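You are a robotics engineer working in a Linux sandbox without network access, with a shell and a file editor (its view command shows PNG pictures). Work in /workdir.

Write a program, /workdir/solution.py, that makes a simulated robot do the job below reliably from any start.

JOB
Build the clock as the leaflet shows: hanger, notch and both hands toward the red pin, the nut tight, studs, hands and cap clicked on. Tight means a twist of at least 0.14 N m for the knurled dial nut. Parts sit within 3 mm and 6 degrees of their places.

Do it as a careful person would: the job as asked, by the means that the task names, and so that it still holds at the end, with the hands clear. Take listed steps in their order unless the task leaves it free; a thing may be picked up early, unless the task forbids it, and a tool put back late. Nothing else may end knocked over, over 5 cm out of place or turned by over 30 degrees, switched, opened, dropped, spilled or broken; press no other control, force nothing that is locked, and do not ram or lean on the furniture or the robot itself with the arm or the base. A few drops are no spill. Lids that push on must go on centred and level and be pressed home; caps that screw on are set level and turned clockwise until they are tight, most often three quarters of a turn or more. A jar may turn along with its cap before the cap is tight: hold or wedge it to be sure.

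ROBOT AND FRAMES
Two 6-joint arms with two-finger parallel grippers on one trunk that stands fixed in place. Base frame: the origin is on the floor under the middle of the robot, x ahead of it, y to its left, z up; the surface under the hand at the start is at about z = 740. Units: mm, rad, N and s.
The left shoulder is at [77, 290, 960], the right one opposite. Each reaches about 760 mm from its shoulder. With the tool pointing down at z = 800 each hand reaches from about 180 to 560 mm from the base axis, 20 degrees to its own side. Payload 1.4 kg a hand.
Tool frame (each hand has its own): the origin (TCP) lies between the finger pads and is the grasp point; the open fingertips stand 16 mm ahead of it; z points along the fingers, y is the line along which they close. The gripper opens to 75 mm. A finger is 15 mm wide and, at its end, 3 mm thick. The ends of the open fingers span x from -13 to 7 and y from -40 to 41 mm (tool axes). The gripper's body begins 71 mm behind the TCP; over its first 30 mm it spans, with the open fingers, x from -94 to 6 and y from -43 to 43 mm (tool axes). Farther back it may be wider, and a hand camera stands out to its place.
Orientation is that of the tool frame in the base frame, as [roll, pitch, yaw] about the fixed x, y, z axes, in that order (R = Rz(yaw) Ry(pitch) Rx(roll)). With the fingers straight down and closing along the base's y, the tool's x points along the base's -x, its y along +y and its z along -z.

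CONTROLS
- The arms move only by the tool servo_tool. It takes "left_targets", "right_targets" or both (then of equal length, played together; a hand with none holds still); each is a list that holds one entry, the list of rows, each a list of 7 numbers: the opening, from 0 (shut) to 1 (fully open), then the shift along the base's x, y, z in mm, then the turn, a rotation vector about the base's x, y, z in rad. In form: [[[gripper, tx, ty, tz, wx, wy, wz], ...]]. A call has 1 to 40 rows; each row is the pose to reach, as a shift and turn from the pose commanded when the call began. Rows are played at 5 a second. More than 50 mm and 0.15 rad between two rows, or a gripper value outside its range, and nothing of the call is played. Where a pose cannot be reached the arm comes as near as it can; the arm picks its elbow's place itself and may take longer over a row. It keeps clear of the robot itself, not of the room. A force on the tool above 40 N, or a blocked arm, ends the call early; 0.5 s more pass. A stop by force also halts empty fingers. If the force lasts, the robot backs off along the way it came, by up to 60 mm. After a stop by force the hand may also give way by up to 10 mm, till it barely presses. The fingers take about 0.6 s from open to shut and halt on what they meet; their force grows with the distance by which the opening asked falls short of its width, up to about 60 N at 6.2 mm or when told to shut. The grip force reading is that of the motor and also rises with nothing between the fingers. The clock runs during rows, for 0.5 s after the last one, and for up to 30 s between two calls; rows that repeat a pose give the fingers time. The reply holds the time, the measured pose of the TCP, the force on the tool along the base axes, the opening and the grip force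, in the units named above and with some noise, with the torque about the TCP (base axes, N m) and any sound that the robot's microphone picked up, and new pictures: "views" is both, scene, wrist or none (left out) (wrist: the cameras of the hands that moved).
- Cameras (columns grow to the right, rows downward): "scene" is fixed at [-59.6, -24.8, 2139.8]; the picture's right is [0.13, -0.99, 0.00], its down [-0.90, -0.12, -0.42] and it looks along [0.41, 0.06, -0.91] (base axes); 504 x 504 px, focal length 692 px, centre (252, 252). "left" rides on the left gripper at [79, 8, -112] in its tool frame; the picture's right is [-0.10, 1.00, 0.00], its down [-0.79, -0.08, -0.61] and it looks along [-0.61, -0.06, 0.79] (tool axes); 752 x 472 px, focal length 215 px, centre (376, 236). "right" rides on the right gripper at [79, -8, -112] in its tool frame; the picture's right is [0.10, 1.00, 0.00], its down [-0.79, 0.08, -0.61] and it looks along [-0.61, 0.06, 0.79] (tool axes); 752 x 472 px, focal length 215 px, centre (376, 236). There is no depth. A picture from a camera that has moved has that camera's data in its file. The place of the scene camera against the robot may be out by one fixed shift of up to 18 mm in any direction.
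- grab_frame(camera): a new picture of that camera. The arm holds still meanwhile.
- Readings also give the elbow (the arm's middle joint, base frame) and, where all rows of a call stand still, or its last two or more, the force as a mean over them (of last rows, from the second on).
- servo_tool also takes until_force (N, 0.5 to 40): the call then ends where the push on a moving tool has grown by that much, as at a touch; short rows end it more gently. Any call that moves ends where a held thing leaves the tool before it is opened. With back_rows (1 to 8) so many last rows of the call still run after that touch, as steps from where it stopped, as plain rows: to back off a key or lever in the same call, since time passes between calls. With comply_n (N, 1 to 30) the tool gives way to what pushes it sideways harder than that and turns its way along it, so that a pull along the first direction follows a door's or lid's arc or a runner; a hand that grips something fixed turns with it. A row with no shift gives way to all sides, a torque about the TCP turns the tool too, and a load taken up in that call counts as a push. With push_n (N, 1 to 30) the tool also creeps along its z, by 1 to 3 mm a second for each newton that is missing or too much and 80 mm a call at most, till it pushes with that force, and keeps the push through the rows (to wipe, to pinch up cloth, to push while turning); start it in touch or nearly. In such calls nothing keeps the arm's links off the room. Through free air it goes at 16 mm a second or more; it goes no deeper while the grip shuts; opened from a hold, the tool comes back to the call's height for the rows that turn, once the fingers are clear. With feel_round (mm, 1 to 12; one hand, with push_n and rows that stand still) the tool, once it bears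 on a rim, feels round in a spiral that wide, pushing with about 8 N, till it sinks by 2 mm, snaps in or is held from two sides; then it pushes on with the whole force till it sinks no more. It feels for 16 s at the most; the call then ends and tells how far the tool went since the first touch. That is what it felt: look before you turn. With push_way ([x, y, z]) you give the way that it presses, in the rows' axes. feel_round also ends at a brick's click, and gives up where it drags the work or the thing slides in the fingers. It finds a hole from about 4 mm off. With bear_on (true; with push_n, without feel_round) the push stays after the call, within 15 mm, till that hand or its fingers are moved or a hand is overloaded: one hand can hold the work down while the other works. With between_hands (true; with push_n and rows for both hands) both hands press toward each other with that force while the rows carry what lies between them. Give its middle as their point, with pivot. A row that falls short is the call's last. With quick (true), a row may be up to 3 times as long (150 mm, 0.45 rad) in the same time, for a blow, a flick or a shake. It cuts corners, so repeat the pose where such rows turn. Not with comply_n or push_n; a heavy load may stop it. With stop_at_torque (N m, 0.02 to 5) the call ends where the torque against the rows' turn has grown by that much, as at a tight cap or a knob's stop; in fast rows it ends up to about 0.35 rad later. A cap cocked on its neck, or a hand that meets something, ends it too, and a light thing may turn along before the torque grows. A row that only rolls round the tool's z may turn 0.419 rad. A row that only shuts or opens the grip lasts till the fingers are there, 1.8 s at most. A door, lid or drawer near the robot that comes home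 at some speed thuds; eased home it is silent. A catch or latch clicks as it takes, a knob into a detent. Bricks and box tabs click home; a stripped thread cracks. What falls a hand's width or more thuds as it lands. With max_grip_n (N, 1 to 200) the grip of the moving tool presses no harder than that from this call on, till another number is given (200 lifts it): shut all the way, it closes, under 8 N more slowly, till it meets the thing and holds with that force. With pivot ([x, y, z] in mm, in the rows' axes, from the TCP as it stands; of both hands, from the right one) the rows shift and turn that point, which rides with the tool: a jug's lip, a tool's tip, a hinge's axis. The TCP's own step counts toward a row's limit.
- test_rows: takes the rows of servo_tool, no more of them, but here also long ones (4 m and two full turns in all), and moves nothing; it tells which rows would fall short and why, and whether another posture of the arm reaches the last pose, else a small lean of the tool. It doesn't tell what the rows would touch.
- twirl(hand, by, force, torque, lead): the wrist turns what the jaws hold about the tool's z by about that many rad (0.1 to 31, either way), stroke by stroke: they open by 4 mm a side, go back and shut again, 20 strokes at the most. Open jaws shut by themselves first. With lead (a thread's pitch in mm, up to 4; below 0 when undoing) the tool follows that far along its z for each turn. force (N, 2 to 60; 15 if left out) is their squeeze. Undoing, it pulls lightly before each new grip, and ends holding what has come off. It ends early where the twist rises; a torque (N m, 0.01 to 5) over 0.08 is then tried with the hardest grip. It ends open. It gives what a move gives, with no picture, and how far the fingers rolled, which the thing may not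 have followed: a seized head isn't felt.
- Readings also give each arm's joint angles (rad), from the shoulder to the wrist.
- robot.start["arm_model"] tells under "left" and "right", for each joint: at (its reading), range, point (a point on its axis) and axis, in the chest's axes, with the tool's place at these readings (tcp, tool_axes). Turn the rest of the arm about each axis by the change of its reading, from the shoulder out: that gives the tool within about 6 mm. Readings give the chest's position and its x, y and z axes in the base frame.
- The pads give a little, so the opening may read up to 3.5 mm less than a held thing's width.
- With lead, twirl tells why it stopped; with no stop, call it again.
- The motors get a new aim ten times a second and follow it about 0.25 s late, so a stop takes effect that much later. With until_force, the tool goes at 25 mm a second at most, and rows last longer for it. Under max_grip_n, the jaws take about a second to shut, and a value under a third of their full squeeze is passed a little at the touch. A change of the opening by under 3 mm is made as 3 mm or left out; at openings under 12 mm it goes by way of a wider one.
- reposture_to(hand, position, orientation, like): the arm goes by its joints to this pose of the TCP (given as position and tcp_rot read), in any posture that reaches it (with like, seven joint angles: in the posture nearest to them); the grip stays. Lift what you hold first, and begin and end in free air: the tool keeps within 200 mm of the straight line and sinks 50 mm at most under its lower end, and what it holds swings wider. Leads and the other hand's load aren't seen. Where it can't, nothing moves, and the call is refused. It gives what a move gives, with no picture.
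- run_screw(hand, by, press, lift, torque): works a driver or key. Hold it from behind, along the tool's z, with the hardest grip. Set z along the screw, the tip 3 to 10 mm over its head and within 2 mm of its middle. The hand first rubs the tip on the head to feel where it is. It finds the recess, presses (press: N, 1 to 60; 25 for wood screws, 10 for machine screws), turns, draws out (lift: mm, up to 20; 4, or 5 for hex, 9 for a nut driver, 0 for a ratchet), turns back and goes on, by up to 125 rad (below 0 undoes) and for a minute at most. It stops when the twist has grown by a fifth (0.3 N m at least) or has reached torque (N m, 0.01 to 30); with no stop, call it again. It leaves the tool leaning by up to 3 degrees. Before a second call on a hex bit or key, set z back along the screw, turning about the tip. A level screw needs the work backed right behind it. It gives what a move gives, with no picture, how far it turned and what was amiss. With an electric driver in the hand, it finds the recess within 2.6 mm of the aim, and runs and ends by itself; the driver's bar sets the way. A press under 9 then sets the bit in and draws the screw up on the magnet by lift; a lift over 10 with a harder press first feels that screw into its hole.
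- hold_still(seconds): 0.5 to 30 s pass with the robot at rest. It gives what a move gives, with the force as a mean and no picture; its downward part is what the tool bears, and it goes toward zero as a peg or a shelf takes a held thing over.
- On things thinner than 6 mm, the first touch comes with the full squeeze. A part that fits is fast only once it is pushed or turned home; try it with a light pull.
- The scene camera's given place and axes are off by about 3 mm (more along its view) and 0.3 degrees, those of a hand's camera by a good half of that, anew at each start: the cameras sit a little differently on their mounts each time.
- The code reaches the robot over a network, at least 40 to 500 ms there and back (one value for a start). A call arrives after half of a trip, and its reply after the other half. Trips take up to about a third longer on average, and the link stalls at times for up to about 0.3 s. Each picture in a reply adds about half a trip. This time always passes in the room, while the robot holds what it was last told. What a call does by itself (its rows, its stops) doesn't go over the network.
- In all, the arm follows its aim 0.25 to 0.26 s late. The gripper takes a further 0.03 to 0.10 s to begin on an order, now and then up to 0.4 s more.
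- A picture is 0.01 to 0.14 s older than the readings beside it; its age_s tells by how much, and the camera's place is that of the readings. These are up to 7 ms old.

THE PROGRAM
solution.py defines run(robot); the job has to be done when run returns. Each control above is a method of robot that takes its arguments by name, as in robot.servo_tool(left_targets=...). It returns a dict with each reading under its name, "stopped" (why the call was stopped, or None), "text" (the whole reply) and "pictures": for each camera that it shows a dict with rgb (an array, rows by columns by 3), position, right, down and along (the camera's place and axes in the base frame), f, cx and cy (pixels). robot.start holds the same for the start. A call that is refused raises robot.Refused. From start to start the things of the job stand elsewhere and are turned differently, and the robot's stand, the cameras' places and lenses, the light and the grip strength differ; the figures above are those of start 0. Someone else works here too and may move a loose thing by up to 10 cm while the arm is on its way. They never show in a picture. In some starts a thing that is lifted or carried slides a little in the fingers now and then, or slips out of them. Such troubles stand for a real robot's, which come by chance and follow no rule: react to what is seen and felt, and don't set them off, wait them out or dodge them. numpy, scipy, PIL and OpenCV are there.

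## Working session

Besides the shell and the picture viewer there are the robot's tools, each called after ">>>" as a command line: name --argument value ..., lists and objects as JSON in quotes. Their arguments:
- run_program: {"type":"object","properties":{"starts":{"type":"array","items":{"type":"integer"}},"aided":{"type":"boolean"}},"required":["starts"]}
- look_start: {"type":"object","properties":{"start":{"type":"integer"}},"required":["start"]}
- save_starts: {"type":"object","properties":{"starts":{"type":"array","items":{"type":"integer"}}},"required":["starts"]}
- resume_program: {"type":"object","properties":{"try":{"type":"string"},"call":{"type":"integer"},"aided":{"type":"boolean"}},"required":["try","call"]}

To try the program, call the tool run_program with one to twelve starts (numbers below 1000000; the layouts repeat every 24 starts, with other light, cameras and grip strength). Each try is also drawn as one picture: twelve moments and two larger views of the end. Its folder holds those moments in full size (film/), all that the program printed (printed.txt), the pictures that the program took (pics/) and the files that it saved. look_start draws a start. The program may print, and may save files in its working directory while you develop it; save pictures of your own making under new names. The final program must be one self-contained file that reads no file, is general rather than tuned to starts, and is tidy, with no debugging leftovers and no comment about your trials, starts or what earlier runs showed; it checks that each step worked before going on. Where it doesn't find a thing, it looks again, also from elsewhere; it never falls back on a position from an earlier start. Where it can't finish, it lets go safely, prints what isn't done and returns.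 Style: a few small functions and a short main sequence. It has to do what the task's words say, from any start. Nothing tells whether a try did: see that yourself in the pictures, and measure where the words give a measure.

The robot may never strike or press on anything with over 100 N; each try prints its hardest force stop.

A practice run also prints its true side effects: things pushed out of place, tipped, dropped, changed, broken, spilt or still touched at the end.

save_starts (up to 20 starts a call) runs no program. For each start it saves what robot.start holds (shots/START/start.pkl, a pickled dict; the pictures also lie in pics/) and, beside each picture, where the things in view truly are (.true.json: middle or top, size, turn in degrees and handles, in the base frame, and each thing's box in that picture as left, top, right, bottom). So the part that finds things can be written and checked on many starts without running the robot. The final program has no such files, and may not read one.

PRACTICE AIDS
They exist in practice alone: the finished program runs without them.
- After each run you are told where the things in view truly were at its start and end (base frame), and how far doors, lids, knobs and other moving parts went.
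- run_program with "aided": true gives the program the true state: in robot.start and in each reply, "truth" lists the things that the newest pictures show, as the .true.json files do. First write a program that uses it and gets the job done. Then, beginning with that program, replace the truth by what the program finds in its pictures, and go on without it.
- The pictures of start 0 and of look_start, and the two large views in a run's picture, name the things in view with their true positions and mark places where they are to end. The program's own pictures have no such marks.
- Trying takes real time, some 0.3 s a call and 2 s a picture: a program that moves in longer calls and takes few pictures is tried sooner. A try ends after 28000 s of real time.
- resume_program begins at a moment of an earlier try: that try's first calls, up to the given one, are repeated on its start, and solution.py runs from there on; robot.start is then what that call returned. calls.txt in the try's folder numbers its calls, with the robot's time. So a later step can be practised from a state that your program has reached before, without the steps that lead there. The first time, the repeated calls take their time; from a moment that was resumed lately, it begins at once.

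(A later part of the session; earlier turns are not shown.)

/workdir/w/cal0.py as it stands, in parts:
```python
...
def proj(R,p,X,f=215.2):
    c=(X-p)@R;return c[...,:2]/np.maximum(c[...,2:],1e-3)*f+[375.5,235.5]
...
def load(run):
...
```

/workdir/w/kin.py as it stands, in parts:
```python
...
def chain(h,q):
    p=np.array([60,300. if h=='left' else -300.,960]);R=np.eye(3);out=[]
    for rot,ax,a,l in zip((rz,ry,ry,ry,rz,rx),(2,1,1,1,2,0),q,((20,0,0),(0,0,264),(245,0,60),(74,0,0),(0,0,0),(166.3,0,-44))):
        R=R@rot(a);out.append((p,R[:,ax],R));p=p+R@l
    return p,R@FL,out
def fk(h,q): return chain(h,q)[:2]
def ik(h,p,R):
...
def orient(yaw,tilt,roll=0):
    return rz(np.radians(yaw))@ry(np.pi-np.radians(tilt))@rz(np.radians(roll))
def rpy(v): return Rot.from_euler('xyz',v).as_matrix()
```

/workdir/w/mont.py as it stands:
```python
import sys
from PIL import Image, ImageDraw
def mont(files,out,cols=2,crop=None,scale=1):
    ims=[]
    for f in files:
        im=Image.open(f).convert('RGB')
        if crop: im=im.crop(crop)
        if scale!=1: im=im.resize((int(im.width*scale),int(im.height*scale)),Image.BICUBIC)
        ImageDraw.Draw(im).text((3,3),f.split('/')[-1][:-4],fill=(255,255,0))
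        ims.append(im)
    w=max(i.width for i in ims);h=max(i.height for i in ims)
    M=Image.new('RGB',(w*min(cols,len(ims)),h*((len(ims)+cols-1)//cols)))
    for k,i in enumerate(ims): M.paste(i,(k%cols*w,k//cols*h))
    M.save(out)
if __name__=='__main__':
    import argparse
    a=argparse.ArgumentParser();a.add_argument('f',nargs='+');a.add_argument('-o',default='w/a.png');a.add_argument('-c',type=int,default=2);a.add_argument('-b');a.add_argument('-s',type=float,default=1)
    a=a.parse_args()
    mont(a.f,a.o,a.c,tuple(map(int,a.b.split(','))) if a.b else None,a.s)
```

```bash
cd /workdir && cat > w/cal1.py <<'E'
import sys;sys.path.insert(0,'w')
from cal0 import *
MASS=[(1,[0,0,132],1.2),(2,[122,0,60],.9),(3,[50,0,20],.45),(4,[30,0,0],.4),(5,[60,0,0],.6)]
def grav(h,q):
    p,R,J=chain(h,q);t=np.zeros(6)
    for k,c,m in MASS:
        x=J[k][0]+J[k][2]@c
        for j in range(k+1): t[j]+=np.cross((x-J[j][0])/1000,[0,0,-9.81*m])@J[j][1]
    return t
MOUNT={'left':([78.95,7.8,-112.7],[-28.44,-31.33,91.8]),'right':([79.4,-7.65,-112.2],[-30.58,-27.7,81.15])}
def fit(K,X,V,h,use,verbose=True):
    V=[v for v in V if v['h']==h and len(v['m'])>=3]
    for v in V: v['g']=grav(h,v['q'])
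    mp=np.array(MOUNT[h][0]);mR=Rot.from_rotvec(MOUNT[h][1],degrees=True).as_matrix()
    groups={'off':(6,.05),'mp':(3,2.5),'mr':(3,.005),'g':(6,.02),'gs':(6,.01),'dq':(6,.01),'e':(6,.01),'sc':(6,.02),'base':(3,3),'baser':(2,.02),'sin':(12,.02)}
    sig=np.concatenate([np.full(groups[k][0],groups[k][1]) for k in use])
    def unpack(x):
        d={k:np.zeros(n) for k,(n,_) in groups.items()};i=0
        for k in use:n=groups[k][0];d[k]=x[i:i+n];i+=n
        return d,x[i:].reshape(-1,3)
    def pose(d,v):
        dq=d['off']+d['g']*v['g']+d['gs']*np.tanh(v['g']/.05)+d['dq']*np.tanh(v['dq']/.02)+d['e']*np.clip((v['qc']-v['q'])/.01,-1,1)+d['sc']*v['q']+d['sin'][:6]*np.sin(v['q'])+d['sin'][6:]*np.cos(v['q'])
        p,R=fk(h,v['q']+dq);B=Rot.from_rotvec([*d['baser'],0]).as_matrix();o=chain(h,v['q'])[2][0][0];p=B@(p-o)+o+d['base'];R=B@R
        return R@mR@Rot.from_rotvec(d['mr']).as_matrix(),p+R@(mp+d['mp'])
    def res(x,raw=False):
        d,dX=unpack(x);r=[]
        for v in V:
            R,p=pose(d,v);j=[m[1] for m in v['m']]
            r.append(proj(R,p,(X+dX)[j])-np.array([m[0] for m in v['m']]))
        if raw:return r
        r=np.concatenate(r);e=np.linalg.norm(r,axis=1)[:,None]/.4;r=r/.4*np.sqrt(np.log1p(e*e/4)*4+1e-12)/(e+1e-6)
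        return np.r_[r.ravel(),x[:len(sig)]/sig,dX.ravel()/.5]
    x=least_squares(res,np.zeros(len(sig)+X.size),x_scale=np.r_[sig,np.full(X.size,.5)],max_nfev=40).x
    d,dX=unpack(x);r=res(x,True);e=np.linalg.norm(np.concatenate(r),axis=1)
    print(h,use,'median %.2f p90 %.2f'%(np.median(e),np.percentile(e,90)))
    if verbose:
        for k in use: print('    ',k,d[k] if k in('mp','base') else np.degrees(d[k]))
    return d,dX,r,V,pose
if __name__=='__main__':
  for s in (0,7,16):
    K,X,V=pickle.load(open(f'w/cal{s}.pkl','rb'))
    for h in('left','right'):
        fit(K,X,V,h,['off','mp','mr'],False)
        fit(K,X,V,h,['off','mp','mr','g'])
        fit(K,X,V,h,['off','mp','mr','g','gs','dq','e','sc','base','baser'])
E
time python3 w/cal1.py
```

```text
left ['off', 'mp', 'mr'] median 1.89 p90 8.11
left ['off', 'mp', 'mr', 'g'] median 1.32 p90 8.65
     off [ 0.21  4.24 -2.02  2.74  1.41  1.08]
     mp [ 1.56  1.86 -7.12]
     mr [ 0.19 -0.23 -0.23]
     g [ 0.   -0.14 -0.17  0.52 -2.23 -0.  ]
left ['off', 'mp', 'mr', 'g', 'gs', 'dq', 'e', 'sc', 'base', 'baser'] median 0.31 p90 1.17
     off [-0.34  1.72 -0.86  1.24  0.91  0.8 ]
     mp [-0.23 -0.54  1.34]
     mr [0.11 0.04 0.06]
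     g [ 0.   -0.06  0.13  0.77  0.34 -0.  ]
     gs [-0.    0.07 -0.03  1.02 -0.02  0.  ]
     dq [-0.14  0.    0.02  0.03 -0.1   0.09]
     e [ 0.05 -0.04 -0.04 -0.02  0.01  0.06]
     sc [-0.1   0.66  0.11  0.13 -0.84  0.05]
     base [ 9.83 -0.7   0.88]
     baser [ 0.13 -1.3 ]
right ['off', 'mp', 'mr'] median 1.51 p90 2.93
right ['off', 'mp', 'mr', 'g'] median 1.29 p90 2.72
     off [-1.44  3.2   0.47  2.53  1.27  0.82]
     mp [ 2.56  1.05 -5.34]
     mr [-0.18  0.43  0.3 ]
     g [-0.   -0.13 -0.51  0.47 -1.28  0.  ]
right ['off', 'mp', 'mr', 'g', 'gs', 'dq', 'e', 'sc', 'base', 'baser'] median 0.23 p90 0.45
     off [-0.36  0.34  0.37  1.06  1.48  0.97]
     mp [-0.68  2.27  1.16]
     mr [0.09 0.1  0.01]
     g [-0.    0.09 -0.03  0.9  -0.18  0.  ]
     gs [-0.    0.01  0.01  0.41 -0.01 -0.  ]
     dq [-0.12  0.06  0.05  0.01 -0.06  0.09]
     e [ 0.04 -0.12 -0.08 -0.06 -0.07 -0.02]
     sc [-0.02 -0.45 -0.08  0.3  -0.81 -0.08]
     base [ 8.27 -3.66  0.59]
     baser [-0.14 -0.92]
left ['off', 'mp', 'mr'] median 1.10 p90 5.21
left ['off', 'mp', 'mr', 'g'] median 1.01 p90 5.22
     off [ 0.89  2.29 -2.78  2.03 -1.01 -3.88]
     mp [-1.15 -0.42 -5.66]
     mr [ 0.68  0.03 -0.01]
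     g [ 0.   -0.06  0.25 -0.16 -1.61 -0.  ]
left ['off', 'mp', 'mr', 'g', 'gs', 'dq', 'e', 'sc', 'base', 'baser'] median 0.27 p90 0.78
     off [ 0.    0.78  0.27  1.12 -1.22 -4.1 ]
     mp [-1.79 -0.19  0.43]
     mr [0.3  0.1  0.03]
     g [-0.    0.03 -0.01  0.5   0.7  -0.  ]
     gs [ 0.    0.03  0.01  0.21 -0.    0.  ]
     dq [-0.1  -0.02 -0.    0.03 -0.04  0.14]
     e [-0.11 -0.01  0.01  0.04 -0.05 -0.07]
     sc [-0.14 -0.36 -0.26 -0.12 -0.06 -0.04]
     base [8.24 5.47 1.72]
     baser [ 0.19 -0.41]
right ['off', 'mp', 'mr'] median 1.77 p90 5.61
right ['off', 'mp', 'mr', 'g'] median 0.98 p90 4.89
     off [-1.13  3.29  2.65  1.77  1.21  0.14]
     mp [ 4.42 -0.1  -9.06]
     mr [0.17 0.22 0.17]
     g [ 0.   -0.12 -0.95  1.22 -3.17  0.  ]
right ['off', 'mp', 'mr', 'g', 'gs', 'dq', 'e', 'sc', 'base', 'baser'] median 0.21 p90 0.57
     off [-0.41  0.54  0.25  0.9   1.22  0.52]
     mp [ 1.89  1.18 -0.75]
     mr [ 0.12 -0.09 -0.11]
     g [-0.   -0.01  0.12  0.45 -0.19  0.  ]
     gs [-0.    0.02  0.01  0.64 -0.04  0.  ]
     dq [-0.11 -0.01  0.01  0.02 -0.09 -0.03]
     e [-0.05 -0.06 -0.05 -0.06  0.01  0.03]
     sc [-0.03  0.31 -0.14 -0.2  -0.95 -0.04]
     base [ 8.05 -1.2  -0.04]
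     baser [ 0.02 -1.19]
left ['off', 'mp', 'mr'] median 0.87 p90 4.45
left ['off', 'mp', 'mr', 'g'] median 0.55 p90 3.39
     off [-0.72 -1.33  1.15 -2.24  1.13  0.79]
     mp [-2.46 -0.19 -0.89]
     mr [-0.05  0.07  0.07]
     g [ 0.    0.11 -0.01 -0.15 -0.02 -0.  ]
left ['off', 'mp', 'mr', 'g', 'gs', 'dq', 'e', 'sc', 'base', 'baser'] median 0.26 p90 0.92
     off [-0.45  0.47 -0.36 -1.88  1.11  1.  ]
     mp [-2.78 -0.72  2.3 ]
     mr [-0.05  0.09  0.1 ]
     g [ 0.    0.03  0.05  0.16  0.3  -0.  ]
     gs [ 0.    0.02 -0.01 -0.04  0.    0.  ]
     dq [-0.07 -0.04 -0.03 -0.01  0.1   0.  ]
     e [-0.13 -0.01  0.    0.01 -0.18 -0.21]
     sc [-0.14  0.03 -0.16 -0.07 -0.37 -0.07]
     base [-6.51 -0.83  0.69]
     baser [-0.19 -0.45]
right ['off', 'mp', 'mr'] median 2.18 p90 6.91
right ['off', 'mp', 'mr', 'g'] median 1.93 p90 6.62
     off [-1.7   3.42  0.28  3.15  2.49  0.92]
     mp [-1.09 -4.04 -1.91]
     mr [-0.26  0.49  0.53]
     g [-0.   -0.1  -0.61  1.27 -2.21  0.  ]
right ['off', 'mp', 'mr', 'g', 'gs', 'dq', 'e', 'sc', 'base', 'baser'] median 0.22 p90 0.67
     off [-0.3   0.54  0.61  1.7   2.4   1.86]
     mp [-1.41  0.11  2.82]
     mr [ 0.08 -0.05 -0.01]
     g [ 0.    0.05 -0.    0.79 -0.44  0.  ]
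     gs [-0.    0.02  0.02  0.33  0.16  0.  ]
     dq [-0.16 -0.01  0.02  0.   -0.03  0.09]
     e [ 0.09 -0.01 -0.04 -0.01 -0.03  0.09]
     sc [ 0.03 -0.12 -0.04  0.18 -0.2  -0.02]
     base [11.88 -7.82 -0.29]
     baser [ 0.23 -1.33]
real	1m59.051s
user	2m53.523s
sys	0m0.220s
```

```bash
cd /workdir && cat > w/cal2.py <<'E'
import os;os.environ['OMP_NUM_THREADS']='1';os.environ['OPENBLAS_NUM_THREADS']='1'
import sys;sys.path.insert(0,'w')
from cal1 import *
AX=np.eye(3)[[2,1,1,1,2,0]];LK=np.array([(20,0,0),(0,0,264),(245,0,60),(74,0,0),(0,0,0),(166.3,0,-44.)])
def rv(w): return Rot.from_rotvec(w).as_matrix()
G={'off':(6,.04),'mp':(3,2.5),'mr':(3,.004),'g':(6,.015),'gs':(6,.01),'dq':(6,.005),'e':(6,.005),'sc':(6,.02),'base':(3,10),'baser':(2,.02),'sin':(12,.02),'len':(18,2.),'tw':(18,.01),'g4':(1,.015),'gs4':(1,.01),'ls':(1,.02),'bend':(1,.005)}
def fit(K,X,V,h,use,verbose=True,xs=.4):
    V=[v for v in V if v['h']==h and len(v['m'])>=3]
    Q=np.array([v['q'] for v in V]);g=np.array([grav(h,q) for q in Q]);DQ=np.array([v['dq'] for v in V]);E=np.array([v['qc'] for v in V])-Q
    vi=np.array([i for i,v in enumerate(V) for m in v['m']]);xi=np.array([m[1] for v in V for m in v['m']]);uv=np.array([m[0] for v in V for m in v['m']])
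    mp=np.array(MOUNT[h][0]);mR=Rot.from_rotvec(MOUNT[h][1],degrees=True).as_matrix()
    sig=np.concatenate([np.full(*G[k]) for k in use])
    def unpack(x):
        d={k:np.zeros(n) for k,(n,_) in G.items()};i=0
        for k in use:n=G[k][0];d[k]=x[i:i+n];i+=n
        return d,x[i:].reshape(-1,3)
    def pose(d):
        q=Q+d['off']+d['g']*g+d['gs']*np.tanh(g/.05)+d['dq']*np.tanh(DQ/.02)+d['e']*np.clip(E/.01,-1,1)+d['sc']*Q+d['sin'][:6]*np.sin(Q)+d['sin'][6:]*np.cos(Q)
        q[:,3]+=d['g4']*g[:,3]+d['gs4']*np.tanh(g[:,3]/.05)
        R=rv([*d['baser'],0])[None];p=np.array([60,300. if h=='left' else -300.,960])+d['base']
        for j in range(6):
            R=R@rv(q[:,j,None]*AX[j]);p=p+R@(LK[j]*(1+d['ls'])+d['len'][3*j:3*j+3]);R=R@rv(d['tw'][3*j:3*j+3])
        R=R@FL
        return R@mR@rv(d['mr']),p+R@(mp+d['mp'])
    def raw(x):
        d,dX=unpack(x);R,p=pose(d);c=np.einsum('ni,nij->nj',(X+dX)[xi]-p[vi],R[vi])
        return c[:,:2]/c[:,2:]*215.2+[375.5,235.5]-uv
    def res(x):
        r=raw(x);e=np.linalg.norm(r,axis=1)[:,None]/.3;r=r/.3*np.sqrt(np.log1p(e*e/4)*4+1e-12)/(e+1e-6)
        return np.r_[r.ravel(),x[:len(sig)]/sig,x[len(sig):]/xs]
    x=np.zeros(len(sig)+X.size);sc=np.r_[sig,np.full(X.size,.5)]
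    x=least_squares(lambda x:np.r_[raw(x).ravel()/2,x/sc],x,x_scale=sc,loss='soft_l1',max_nfev=10).x
    o=least_squares(res,x,x_scale=sc,max_nfev=30);x=o.x
    d,dX=unpack(x);r=raw(x);e=np.linalg.norm(r,axis=1)
    if verbose is not None: print(h,use,'cost %.0f median %.2f p90 %.2f'%(o.cost,np.median(e),np.percentile(e,90)))
    if verbose:
        print('    ',*[f"{k} {d[k] if k in('mp','base','len','ls') else np.degrees(d[k])}" for k in use])
    return dict(d=d,dX=dX,r=r,V=V,pose=pose(d),cost=o.cost,e=e,vi=vi,xi=xi)
if __name__=='__main__':
  D={s:pickle.load(open(f'w/cal{s}.pkl','rb')) for s in (0,7,16)}
  b=['off','mp','mr','base','baser']
  for use in [b,b+['g'],b+['g4'],b+['gs4'],b+['g','gs'],b+['g','dq'],b+['g','e'],b+['g','sc'],b+['g','sin'],b+['g','len'],b+['g','tw'],b+['g','gs','dq'],b+['g','gs','dq','len','tw','sin']]:
    F=[fit(*D[s],h,use,None) for s in D for h in('left','right')]
    print(use[5:],[int(f['cost']) for f in F],[round(float(np.median(f['e'])),2) for f in F])
E
time python3 w/cal2.py
```

```text
[] [363, 269, 311, 304, 331, 314] [0.63, 0.65, 0.62, 0.79, 0.64, 0.65]
['g'] [333, 239, 286, 272, 297, 290] [0.53, 0.57, 0.5, 0.69, 0.5, 0.49]
['g4'] [353, 257, 304, 289, 330, 308] [0.57, 0.66, 0.56, 0.73, 0.66, 0.69]
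['gs4'] [360, 266, 311, 303, 330, 313] [0.58, 0.65, 0.61, 0.79, 0.69, 0.63]
['g', 'gs'] [330, 231, 283, 270, 295, 290] [0.55, 0.45, 0.47, 0.65, 0.48, 0.49]
['g', 'dq'] [253, 91, 215, 114, 245, 161] [0.31, 0.26, 0.28, 0.24, 0.31, 0.29]
['g', 'e'] [311, 202, 262, 194, 266, 234] [0.45, 0.57, 0.45, 0.47, 0.35, 0.37]
['g', 'sc'] [326, 228, 264, 259, 286, 284] [0.51, 0.52, 0.45, 0.6, 0.39, 0.5]
['g', 'sin'] [323, 228, 265, 249, 280, 266] [0.52, 0.49, 0.43, 0.5, 0.35, 0.45]
['g', 'len'] [330, 226, 266, 263, 292, 277] [0.51, 0.55, 0.44, 0.65, 0.47, 0.51]
['g', 'tw'] [325, 221, 265, 238, 288, 270] [0.53, 0.52, 0.48, 0.56, 0.47, 0.42]
['g', 'gs', 'dq'] [249, 91, 214, 113, 244, 155] [0.29, 0.26, 0.28, 0.25, 0.31, 0.28]
['g', 'gs', 'dq', 'len', 'tw', 'sin'] [225, 69, 189, 92, 227, 130] [0.24, 0.21, 0.2, 0.19, 0.21, 0.18]
real	0m56.668s
user	0m56.263s
sys	0m0.284s
```

```bash
cd /workdir && cat > w/cal3.py <<'E'
import sys;sys.path.insert(0,'w')
from cal2 import *
D={s:pickle.load(open(f'w/cal{s}.pkl','rb')) for s in (0,7,16)}
for s in D:
    K,X,V=D[s]
    for h in('left','right'):
        f=fit(K,X,V,h,['off','mp','mr','base','baser','g','dq'],True,xs=1.5)
        if h=='left':
          for j in range(len(X)):
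            k=f['xi']==j
            if K[j]=='hole':print('        ',K[j],X[j],f['dX'][j],k.sum(),np.sort(f['e'][k])[::3])
E
time python3 w/cal3.py
```

```text
left ['off', 'mp', 'mr', 'base', 'baser', 'g', 'dq'] cost 122 median 0.31 p90 0.67
     off [-0.2   0.68 -0.46  2.55  1.08  0.73] mp [-0.09  0.24 -0.01] mr [ 0.2  -0.04 -0.03] base [10.18 -2.51 -0.56] baser [ 0.09 -1.03] g [-0.    0.04  0.11  0.44  0.66  0.  ] dq [-0.13 -0.01  0.01  0.02 -0.09  0.09]
         hole [575. 285. 798.] [-0.38 -0.2  -0.59] 15 [0.15 0.24 0.32 0.54 0.77]
         hole [540.59 235.85 798.  ] [-0.  0.  0.] 0 []
         hole [624.15 250.59 798.  ] [ 2.44 -3.76  0.81] 9 [0.11 0.37 0.54]
         hole [609.41 334.15 798.  ] [ 0.  0. -0.] 0 []
         hole [525.85 319.41 798.  ] [-5.61  3.19 -0.32] 14 [0.13 0.18 0.35 0.58 0.78]
right ['off', 'mp', 'mr', 'base', 'baser', 'g', 'dq'] cost 81 median 0.26 p90 0.52
     off [-0.49  0.13  0.07  2.27  1.5   0.99] mp [-0.33  2.33  1.67] mr [0.04 0.06 0.01] base [ 9.05 -2.97  0.15] baser [-0.13 -0.7 ] g [ 0.    0.06 -0.02  0.69  1.4  -0.  ] dq [-0.12  0.03  0.05 -0.   -0.08  0.06]
left ['off', 'mp', 'mr', 'base', 'baser', 'g', 'dq'] cost 85 median 0.24 p90 0.55
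     off [ 0.09  0.46 -0.21  1.46 -1.18 -4.17] mp [-0.54  0.04  0.7 ] mr [0.23 0.1  0.02] base [ 7.6   4.97 -0.41] baser [ 0.17 -0.52] g [ 0.    0.03  0.07  0.38  0.44 -0.  ] dq [-0.11 -0.03  0.    0.03 -0.06  0.15]
         hole [625. 385. 798.] [ 0.53 -0.16 -0.5 ] 13 [0.09 0.16 0.3  0.41 0.75]
         hole [590.59 335.85 798.  ] [-0. -0.  0.] 0 []
         hole [674.15 350.59 798.  ] [ 4.53 -3.93  0.33] 10 [0.01 0.1  0.31 0.87]
         hole [659.41 434.15 798.  ] [-0. -0.  0.] 0 []
         hole [575.85 419.41 798.  ] [-4.55  3.19 -0.42] 14 [0.07 0.12 0.19 0.41 0.63]
right ['off', 'mp', 'mr', 'base', 'baser', 'g', 'dq'] cost 91 median 0.24 p90 0.57
     off [-0.3   0.47  1.05  1.13  1.26  0.56] mp [ 2.56  1.17 -0.39] mr [ 0.15 -0.13 -0.13] base [ 8.   -2.22  2.01] baser [-0.08 -1.21] g [ 0.    0.04 -0.06  0.73  1.33  0.  ] dq [-0.12 -0.    0.04  0.   -0.09 -0.02]
left ['off', 'mp', 'mr', 'base', 'baser', 'g', 'dq'] cost 124 median 0.25 p90 0.61
     off [-0.28  0.31 -0.81 -1.95  1.18  0.96] mp [-2.41  0.03  0.7 ] mr [-0.02  0.04  0.04] base [-7.94 -0.78  2.45] baser [-0.04 -0.17] g [-0.    0.04  0.12 -0.1   0.09 -0.  ] dq [-0.1  -0.02 -0.01 -0.01 -0.04 -0.04]
         hole [575. 285. 798.] [0.27 1.43 0.81] 10 [0.03 0.21 0.31 0.68]
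         hole [540.59 235.85 798.  ] [ 0. -0.  0.] 0 []
         hole [624.15 250.59 798.  ] [ 3.15 -2.59  1.87] 8 [0.17 0.25 0.62]
         hole [609.41 334.15 798.  ] [-0. -0.  0.] 0 []
         hole [525.85 319.41 798.  ] [-4.58  5.01  1.12] 10 [0.09 0.2  0.34 0.61]
right ['off', 'mp', 'mr', 'base', 'baser', 'g', 'dq'] cost 114 median 0.26 p90 0.59
     off [-0.2   0.38  0.24  2.79  2.46  1.9 ] mp [-1.79  0.09  0.81] mr [ 0.15 -0.06 -0.02] base [13.59 -8.91 -3.78] baser [ 0.42 -1.14] g [ 0.    0.05  0.01  0.45  0.8  -0.  ] dq [-0.14 -0.    0.03  0.01 -0.03  0.1 ]
real	0m4.784s
user	0m4.542s
sys	0m0.195s
```

```bash
cd /workdir
cat > w/devarm.py <<'E'
import os, pickle, time, sys
from kin import *
LOG=[]
class Arm:
    def __init__(s,robot,h):
        s.r=robot;s.h=h;s.p=np.array(robot.start[h+'_position']);s.R=rpy(robot.start[h+'_tcp_rot']);s.g=1
    def go(s,p,R,g=None,step=30,views=None,hold=2,**k):
        if g is not None:s.g=g
        d=np.array(p)-s.p;w=Rot.from_matrix(R@s.R.T).as_rotvec()
        n=int(max(1,np.ceil(np.linalg.norm(d)/step),np.ceil(np.linalg.norm(w)/.12)))
        rows=[[s.g,*(d*(i/n)),*(w*(i/n))] for i in list(range(1,n+1))+[n]*hold]
        if views:k['views']=views
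        o=s.r.servo_tool(**{s.h+'_targets':[rows]},**k)
        s.p=np.array(p,float);s.R=R
        LOG.append((s.h,s.p,R,o))
        e=np.round(o[s.h+'_position']-s.p,1)
        if o['stopped'] or np.abs(e).max()>12: print(s.h,s.p,e,o['stopped'])
        return o
    def cam(s,c,yaw,tilt,roll=0,**k):
        R=orient(yaw,tilt,roll);p=np.array(c)-R@[79,8 if s.h=='left' else -8,-112]
        q,m=ik(s.h,p,R);print('tcp',p.round(),q.round(2),round(m))
        return s.go(p,R,views='wrist',**k)
E
cat > solution.py <<'E'
import sys
sys.path.insert(0,'/workdir/w')
from devarm import *
def run(robot):
    L=Arm(robot,'left');R=Arm(robot,'right')
    L.cam([300,150,960],-30,0)
    L.cam([275,140,850],-30,25)
    L.cam([310,165,822],-45,45)
    L.cam([350,110,815],-30,45)
    L.cam([420,100,910],-30,10)
    L.cam([440,30,930],0,10)
    L.cam([450,90,850],-30,40)
    L.cam([420,150,830],-20,50)
    L.cam([440,285,930],0,10)
    L.cam([490,285,890],0,25)
    L.cam([430,400,900],0,10)
    L.cam([420,410,830],10,30)
    L.cam([465,345,835],10,55)
    L.go([330,350,950],orient(0,0))
    R.cam([300,-150,960],20,0)
    R.cam([350,-130,810],20,30)
    R.cam([380,-90,800],30,40)
    R.cam([330,-30,810],40,40)
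    R.cam([300,30,830],45,48)
    R.cam([470,-120,810],20,40)
    R.cam([540,-170,830],20,45)
    R.cam([420,-20,850],30,40)
    R.cam([400,-340,770],0,48)
    pickle.dump((robot.start,LOG),open('log.pkl','wb'))
E
```

```text
(no output)
```

>>> run_program --starts '[0]' --aided true

```text
start 0: the program ran to its end; ended at 58 s after 23 calls; force stops 2, the hardest at 40 N; side effects: none; picture: runs/007_start0/film.png
truly, at the start (base frame, mm): clock movement middle [321.0, 99.0, 769.0], turned 75.0 degrees; poured dial middle [575.0, 285.0, 795.0], turned -125.0 degrees; rubber washer middle [388.0, -110.0, 741.0], turned 148.0 degrees; brass washer middle [513.0, -109.0, 741.0], turned 163.0 degrees; knurled dial nut middle [369.0, -5.0, 744.0], turned 168.0 degrees; hour stud middle [484.0, -323.0, 747.0], turned 104.0 degrees; hour stud middle [671.0, -122.0, 747.0], turned 149.0 degrees; hour stud middle [386.0, -160.0, 747.0], turned 162.0 degrees; hour stud middle [412.0, -64.0, 747.0], turned 130.0 degrees; short hour hand middle [497.0, 338.0, 744.0], turned -66.0 degrees; long minute hand middle [454.0, 424.0, 744.0], turned 110.0 degrees; centre cap middle [397.0, 73.0, 745.0], turned -75.0 degrees
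truly, at the end (base frame, mm): clock movement middle [321.0, 99.0, 769.0], turned 75.0 degrees; poured dial middle [612.0, 419.0, 743.0], turned -154.0 degrees; rubber washer middle [388.0, -110.0, 741.0], turned 148.0 degrees; brass washer middle [513.0, -109.0, 741.0], turned 163.0 degrees; knurled dial nut middle [369.0, -5.0, 744.0], turned 168.0 degrees; hour stud middle [484.0, -323.0, 747.0], turned 104.0 degrees; hour stud middle [671.0, -122.0, 747.0], turned 149.0 degrees; hour stud middle [386.0, -160.0, 747.0], turned 162.0 degrees; hour stud middle [412.0, -64.0, 747.0], turned 130.0 degrees; short hour hand middle [497.0, 338.0, 744.0], turned -66.0 degrees; long minute hand middle [454.0, 424.0, 744.0], turned 110.0 degrees; centre cap middle [397.0, 73.0, 745.0], turned -75.0 degrees
] [-0.51  1.35 -1.33  1.4   0.09 -0.51] -30
left [537.24840839  22.         833.4197377 ] [-20.1  10.5  -4.4] None
tcp [561.  17. 815.] [-0.51  0.88 -0.23  0.22 -0.01  0.01] 77
left [560.75678662  16.81693512 814.98324354] [-23.   13.1 -15.5] None
tcp [546.  96. 819.] [-0.41  0.65  0.3  -0.25  0.05 -0.04] 162
left [545.60442473  95.77030593 818.52529872] [-22.8   7.9 -11.5] None
tcp [537. 277. 833.] [-0.05  0.92 -0.52  0.99  0.01 -0.05] 42
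left [537.24840839 277.         833.4197377 ] [-23.6  12.2  -9.7] None
tcp [609. 277. 822.] [-0.04  0.99 -0.56  0.71  0.02 -0.04] 38
left [608.93156049 277.         821.88037053] [-37.8  13.1  -7.4] None
tcp [527. 392. 803.] [ 0.19  0.95 -0.44  0.89 -0.03  0.19] 50
left [527.24840839 392.         803.4197377 ] [-22.6  11.9  -9.3] None
tcp [544. 424. 773.] [ 0.26  0.8   0.04  0.21 -0.04  0.07] 116
left [543.91503361 423.72615085 772.50515478] [-31.2   6.8  -8.1] None
tcp [601. 361. 835.] [ 0.1   0.65  0.28 -0.32  0.06 -0.05] 159
left [601.36454044 360.9213348  835.47245063] [-25.8  14.9 -14.9] None
left [330. 350. 950.] [-24.4  15.2 -13. ] None
tcp [ 371. -115.  848.] [ 0.51  0.6   0.    0.97 -0.    0.17] 110
tcp [464. -80. 753.] [ 0.51  0.73  0.27  0.05 -0.08  0.14] 156
tcp [491. -17. 765.] [ 0.59  0.79  0.18 -0.1  -0.04  0.05] 141
right [490.75678662 -16.81693512 764.98324354] [-11.1 -31.2   0.8] stopped in row 4 (right hand): the force on the tool passed its limit at 40 N (the readings are from after the stop); the commanded pose is now the measured one
tcp [426.  61. 775.] [ 0.79  0.76  0.18 -0.07 -0.06  0.07] 141
right [426.36603631  61.30396384 774.98324354] [ 38.9 -99.5   6.7] None
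tcp [391. 132. 814.] [ 0.95  0.72  0.16 -0.14 -0.12  0.11] 137
right [390.5758096 131.8895181 813.7658133] [-13.5 -37.8 -15.2] None
tcp [592. -67. 775.] [ 0.42  0.98 -0.24  0.13 -0.05  0.06] 75
right [591.78224801 -67.16146448 774.98324354] [-133.2   95.9   39.6] None
tcp [ 664. -116.  807.] [ 0.29  1.08 -0.53  0.24  0.04 -0.04] 41
right [ 664.17627651 -116.29010937  806.66547622] [-218.8  147.9   18.1] stopped in row 3 (right hand): the force on the tool passed its limit at 40 N (the readings are from after the stop); the commanded pose is now the measured one
tcp [531.  53. 815.] [ 0.66  0.94 -0.34  0.28 -0.09  0.11] 63
right [530.75678662  53.18306488 814.98324354] [-202.8  140.    12.7] None
tcp [ 536. -332.  754.] [-0.08  0.71  0.53 -0.51  0.06 -0.06] 208
right [ 536.09353836 -332.          753.7658133 ] [-193.4  162.6   24.6] None
```

```bash
cd /workdir && python3 -c "
import pickle
st,L=pickle.load(open('runs/007_start0/log.pkl','rb'))
for i,(h,p,R,o) in enumerate(L):
    print(i,h,p.round(),[l for l in o['text'].split('\n') if not l.startswith(('left_','right_','chest','time')) and 'allow' not in l],[k for k in o if k not in L[0][3]], [t['centre'] for t in o['truth'] if 'poured' in t['name']])
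" | cut -c1-420; ls runs/007_start0/pics/*.png | tr '\n' ' '
```

```text
0 left [364. 104. 848.] [] [] [[575.0, 285.0, 795.0]]
1 left [374.  74. 782.] [] [] [[575.0, 285.0, 795.0]]
2 left [400.  64. 799.] [] [] [[575.0, 285.0, 795.0]]
3 left [463.  36. 792.] [] [] [[575.0, 285.0, 795.0]]
4 left [500.  44. 813.] [] [] [[575.0, 285.0, 795.0]]
5 left [537.  22. 833.] ["left hand out of reach, approached as far as the arm can: row 3 (row 3: the arm can't take that pose from this posture; short by 10.0 mm and 0.105 rad)"] ['left hand out of reach, approached as far as the arm can'] [[575.0, 285.0, 795.0]]
6 left [561.  17. 815.] [] [] [[575.0, 285.0, 795.0]]
7 left [546.  96. 819.] [] [] [[575.0, 285.0, 795.0]]
8 left [537. 277. 833.] [] [] [[605.0, 418.0, 743.0]]
9 left [609. 277. 822.] [] [] [[605.0, 418.0, 743.0]]
10 left [527. 392. 803.] [] [] [[605.0, 418.0, 743.0]]
11 left [544. 424. 773.] [] [] [[605.0, 418.0, 743.0]]
12 left [601. 361. 835.] [] [] [[612.0, 419.0, 743.0]]
13 left [330. 350. 950.] [] [] [[612.0, 419.0, 743.0]]
14 right [ 371. -115.  848.] [] ["right joints allow a turn about the tool's z of"] [[612.0, 419.0, 743.0]]
15 right [464. -80. 753.] [] ["right joints allow a turn about the tool's z of"] [[612.0, 419.0, 743.0]]
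16 right [491. -17. 765.] ['stops so far: 1, the hardest at 40 N', 'stopped in row 4 (right hand): the force on the tool passed its limit at 40 N (the readings are from after the stop); the commanded pose is now the measured one'] ["right joints allow a turn about the tool's z of", 'stops so far', 'stopped in row 4 (right hand)'] [[612.0, 419.0, 743.0]]
17 right [426.  61. 775.] ['stops so far: 1, the hardest at 40 N'] ["right joints allow a turn about the tool's z of", 'stops so far'] [[612.0, 419.0, 743.0]]
18 right [391. 132. 814.] ['stops so far: 1, the hardest at 40 N'] ["right joints allow a turn about the tool's z of", 'stops so far'] [[612.0, 419.0, 743.0]]
19 right [592. -67. 775.] ['stops so far: 1, the hardest at 40 N'] ["right joints allow a turn about the tool's z of", 'stops so far'] [[612.0, 419.0, 743.0]]
20 right [ 664. -116.  807.] ['stops so far: 2, the hardest at 40 N', 'stopped in row 3 (right hand): the force on the tool passed its limit at 40 N (the readings are from after the stop); the commanded pose is now the measured one'] ["right joints allow a turn about the tool's z of", 'stops so far', 'stopped in row 3 (right hand)'] [[612.0, 419.0, 743.0]]
21 right [531.  53. 815.] ['stops so far: 2, the hardest at 40 N'] ["right joints allow a turn about the tool's z of", 'stops so far'] [[612.0, 419.0, 743.0]]
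22 right [ 536. -332.  754.] ['stops so far: 2, the hardest at 40 N'] ["right joints allow a turn about the tool's z of", 'stops so far'] [[612.0, 419.0, 743.0]]
runs/007_start0/pics/000_left.png runs/007_start0/pics/000_right.png runs/007_start0/pics/000_scene.png runs/007_start0/pics/001_left.png runs/007_start0/pics/002_left.png runs/007_start0/pics/003_left.png runs/007_start0/pics/005_left.png runs/007_start0/pics/006_left.png runs/007_start0/pics/007_left.png runs/007_start0/pics/009_left.png runs/007_start0/pics/010_left.png runs/007_start0/pics/011_left.png runs/007_start0/pics/013_left.png runs/007_start0/pics/014_left.png runs/007_start0/pics/015_left.png runs/007_start0/pics/017_left.png runs/007_start0/pics/020_right.png runs/007_start0/pics/021_right.png runs/007_start0/pics/023_right.png runs/007_start0/pics/024_right.png runs/007_start0/pics/025_right.png runs/007_start0/pics/027_right.png runs/007_start0/pics/028_right.png runs/007_start0/pics/030_right.png runs/007_start0/pics/031_right.png 
```

```bash
cd /workdir && P=runs/007_start0/pics; python3 w/mont.py $P/003_left.png $P/009_left.png $P/010_left.png $P/015_left.png  $P/021_right.png $P/017_left.png -b 0,0,752,340
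```

```text
(no output)
```

View /workdir/w/a.png

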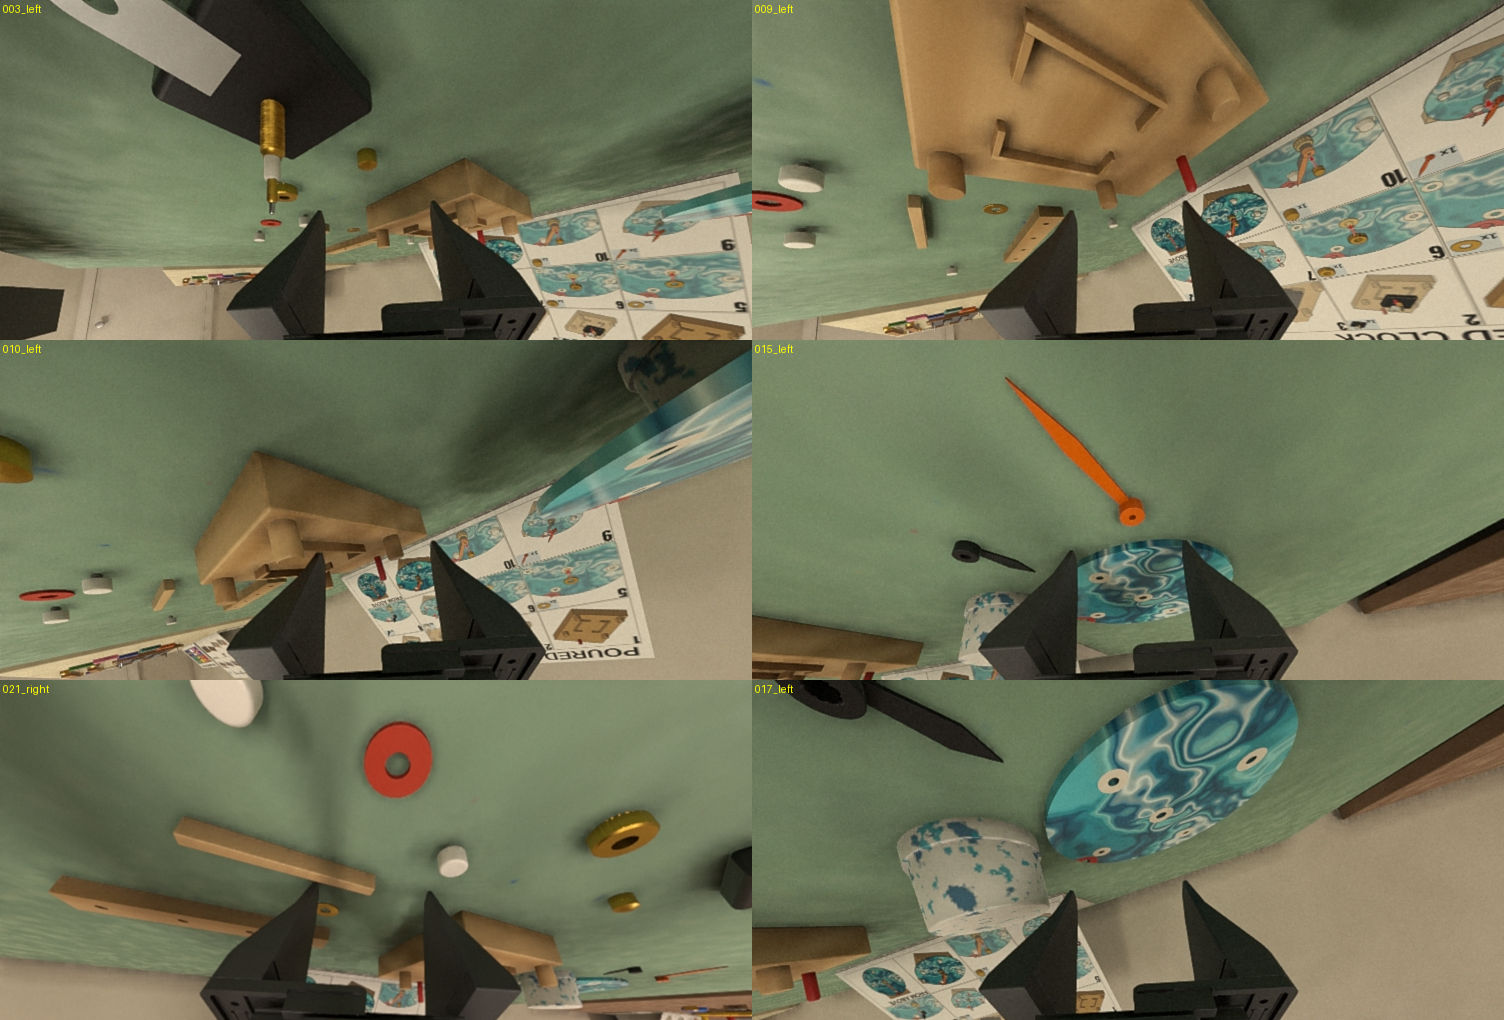

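```bash
cd /workdir && cat > w/geo0.py <<'E'
import sys;sys.path.insert(0,'w')
from cal2 import *
import cal0
K,X,V=pickle.load(open('w/cal0.pkl','rb'))
# add close-ups (landmarks as at start)
om=cal0.marks
def mk(t): return K,X
cal0.marks=mk
V4=cal0.load('004_start0')[2];V7=cal0.load('007_start0')[2]
for i,v in enumerate(V4):v['name']=f'4_{i}'
for i,v in enumerate(V7):v['name']=f'7_{i}'
for i,v in enumerate(V):v['name']=f'6_{i}'
V=V+V4[:9]+V7[:8]+V7[10:13]+V7[13:15]
for v in V:
    v['m']=[m for m in v['m'] if K[m[1]]!='hole' or abs(X[m[1]][0]-575)<1]
out=[]
for h in('left','right'):
    f=fit(K,X,V,h,['off','mp','mr','base','baser','g','dq'],True,xs=.4)
    d=f['d'];mp=np.array(MOUNT[h][0]);mR=Rot.from_rotvec(MOUNT[h][1],degrees=True).as_matrix()
    for v in V:
        if v['h']!=h: continue
        q=v['q']+d['off']+d['g']*grav(h,v['q'])+d['dq']*np.tanh(v['dq']/.02)
        p,R=fk(h,q);B=rv([*d['baser'],0]);o=np.array([60,300. if h=='left' else -300.,960]);p=B@(p-o)+o+d['base'];R=B@R
        Rc,pc=R@mR@rv(d['mr']),p+R@(mp+d['mp'])
        if len(v['m'])>=2:
            j=[m[1] for m in v['m']];uv=np.array([m[0] for m in v['m']])
            x=least_squares(lambda x:np.r_[(proj(Rc@rv(x[:3]*.002),pc+x[3:]*.8,(X+f['dX'])[j])-uv).ravel()/.3,x],np.zeros(6),loss='soft_l1').x
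            Rc,pc=Rc@rv(x[:3]*.002),pc+x[3:]*.8
        out.append(dict(name=v['name'],h=h,R=Rc,p=pc,rgb=v['rgb'],n=len(v['m']),op=v['op'],tp=p,tR=R))
pickle.dump(out,open('w/views0.pkl','wb'))
print([(v['name'],v['n'],v['p'].round()) for v in out if v['name'][0]!='6'])
E
python3 w/geo0.py
cat > w/rect.py <<'E'
import sys;sys.path.insert(0,'w')
from cal0 import *
from PIL import Image
VS={v['name']:v for v in pickle.load(open('w/views0.pkl','rb'))}
def rect(v,o,ex,ey,rx_,ry_,s,grid=10):
    a=np.arange(rx_[0],rx_[1],1/s);b=np.arange(ry_[1],ry_[0],-1/s)
    A,B=np.meshgrid(a,b);P=np.array(o)+A[...,None]*np.array(ex)+B[...,None]*np.array(ey)
    uv=proj(v['R'],v['p'],P).astype('f4');im=cv2.remap(v['rgb'],uv[...,0],uv[...,1],cv2.INTER_CUBIC)
    ov=im.copy()
    for g in np.arange(np.ceil(rx_[0]/grid)*grid,rx_[1],grid):
        x=int(round((g-rx_[0])*s));cv2.line(ov,(x,0),(x,im.shape[0]),(255,255,255),1)
    for g in np.arange(np.ceil(ry_[0]/grid)*grid,ry_[1],grid):
        y=int(round((ry_[1]-g)*s));cv2.line(ov,(0,y),(im.shape[1],y),(255,255,255),1)
    im=cv2.addWeighted(im,.8,ov,.2,0)
    for g in np.arange(np.ceil(rx_[0]/grid/2)*grid*2,rx_[1],grid*2): cv2.putText(im,'%g'%g,(int((g-rx_[0])*s),im.shape[0]-3),0,.4,(255,255,0))
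    for g in np.arange(np.ceil(ry_[0]/grid/2)*grid*2,ry_[1],grid*2): cv2.putText(im,'%g'%g,(0,int((ry_[1]-g)*s)),0,.4,(255,255,0))
    cv2.putText(im,v['name'],(40,12),0,.45,(0,255,255))
    return im
def save(ims,c=2,f='w/a.png'):
    h=max(i.shape[0] for i in ims);w=max(i.shape[1] for i in ims)
    ims=[np.pad(i,((0,h-i.shape[0]),(0,w-i.shape[1]),(0,0))) for i in ims]
    while len(ims)%c: ims.append(ims[0]*0)
    Image.fromarray(np.vstack([np.hstack(ims[i:i+c]) for i in range(0,len(ims),c)])).save(f)
E
python3 -c "
import sys;sys.path.insert(0,'w')
from rect import *
ims=[rect(VS[n],[0,0,770],[1,0,0],[0,1,0],(440,630),(-20,130),4) for n in ('7_4','7_5','7_6','4_2')]
save(ims)
"
```

```text
left ['off', 'mp', 'mr', 'base', 'baser', 'g', 'dq'] cost 282 median 0.43 p90 1.19
     off [-0.37  1.12 -0.26  2.13  1.1   0.69] mp [-0.2   0.78 -0.77] mr [ 0.08 -0.04 -0.04] base [ 9.47 -1.1   1.44] baser [ 0.19 -1.19] g [0.   0.02 0.1  0.53 1.8  0.  ] dq [-0.12 -0.05  0.01  0.06 -0.05  0.12]
right ['off', 'mp', 'mr', 'base', 'baser', 'g', 'dq'] cost 129 median 0.32 p90 1.09
     off [-0.25  0.13 -0.23  2.36  1.46  1.03] mp [-0.38  2.03  1.05] mr [0.01 0.1  0.04] base [ 9.46 -4.31 -1.28] baser [-0.14 -0.77] g [-0.    0.06  0.03  0.61  1.52 -0.  ] dq [-0.13  0.04  0.05  0.   -0.07  0.04]
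[('4_0', 6, array([252., 112., 967.])), ('4_1', 5, array([341., 121., 896.])), ('4_2', 6, array([429., 125., 935.])), ('4_3', 3, array([421., 130., 876.])), ('4_4', 4, array([366., 208., 960.])), ('4_5', 2, array([440., 297., 904.])), ('4_6', 0, array([366., 395., 950.])), ('4_7', 0, array([375., 396., 897.])), ('7_0', 3, array([304., 152., 967.])), ('7_1', 3, array([278., 148., 854.])), ('7_2', 3, array([311., 170., 824.])), ('7_3', 6, array([346., 120., 822.])), ('7_4', 6, array([422., 102., 913.])), ('7_5', 4, array([415.,  85., 914.])), ('7_6', 3, array([474., 124., 853.])), ('7_7', 0, array([414., 190., 822.])), ('7_10', 0, array([418., 441., 896.])), ('7_11', 0, array([394., 447., 833.])), ('7_12', 0, array([438., 389., 827.])), ('4_8', 7, array([ 333., -178., 1018.])), ('7_13', 7, array([ 305., -153.,  964.])), ('7_14', 0, array([ 350., -135.,  824.]))]
```

View /workdir/w/a.png

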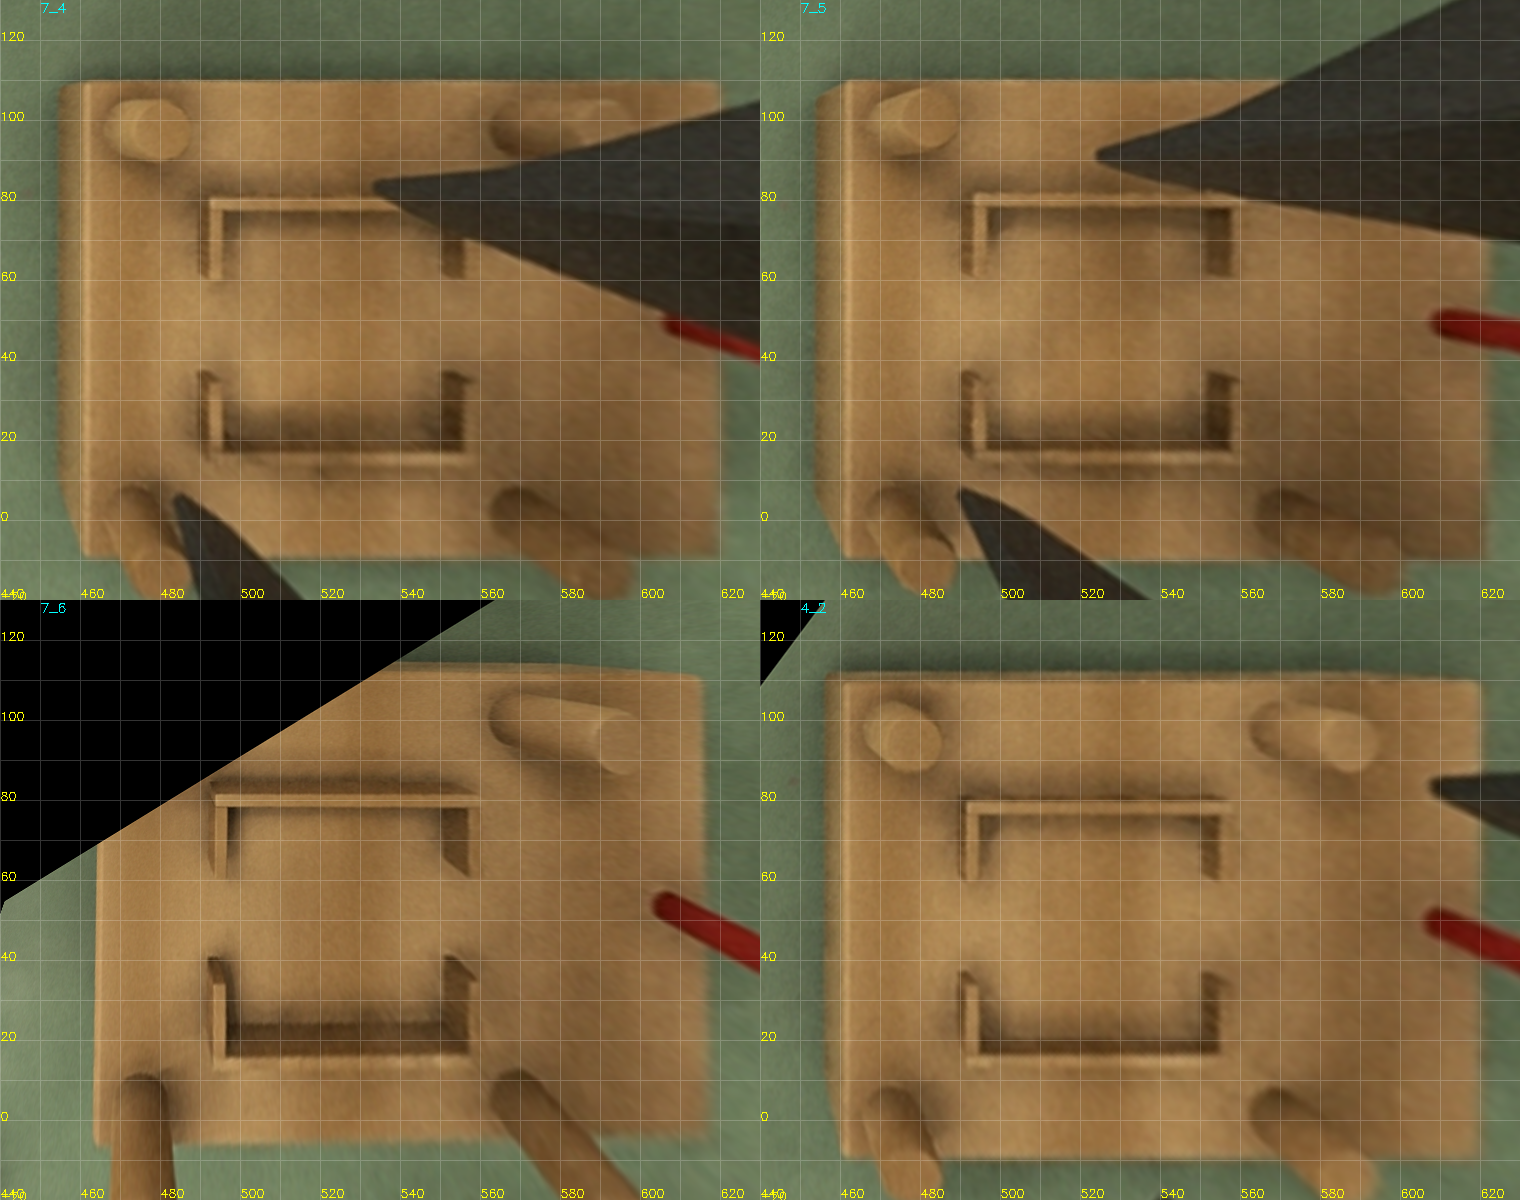

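```bash
cd /workdir && python3 -c "
import sys;sys.path.insert(0,'w')
from rect import *
a=np.radians(75);ex=np.array([np.cos(a),np.sin(a),0]);ey=np.array([-np.sin(a),np.cos(a),0])
o=np.array([321,99,0])-11*ey
print(o)
def side(n,o,rx_,ry_,s,g):
    v=VS[n];d=o-v['p'];d[2]=0;d/=np.linalg.norm(d);return rect(v,o,[d[1],-d[0],0],[0,0,1],rx_,ry_,s,g)
ims=[rect(VS[n],o+[0,0,756],ex,ey,(-40,40),(-40,60),6,5) for n in ('7_1','4_1','7_2')]
ims+=[side(n,o,(-20,20),(748,805),12,2) for n in ('7_2','7_1')]
ims+=[side('7_7',np.array([609,50,0.]),(-20,20),(755,812),12,2)]
save(ims,3)
"
```

```text
[331.63  96.15   0.  ]
```

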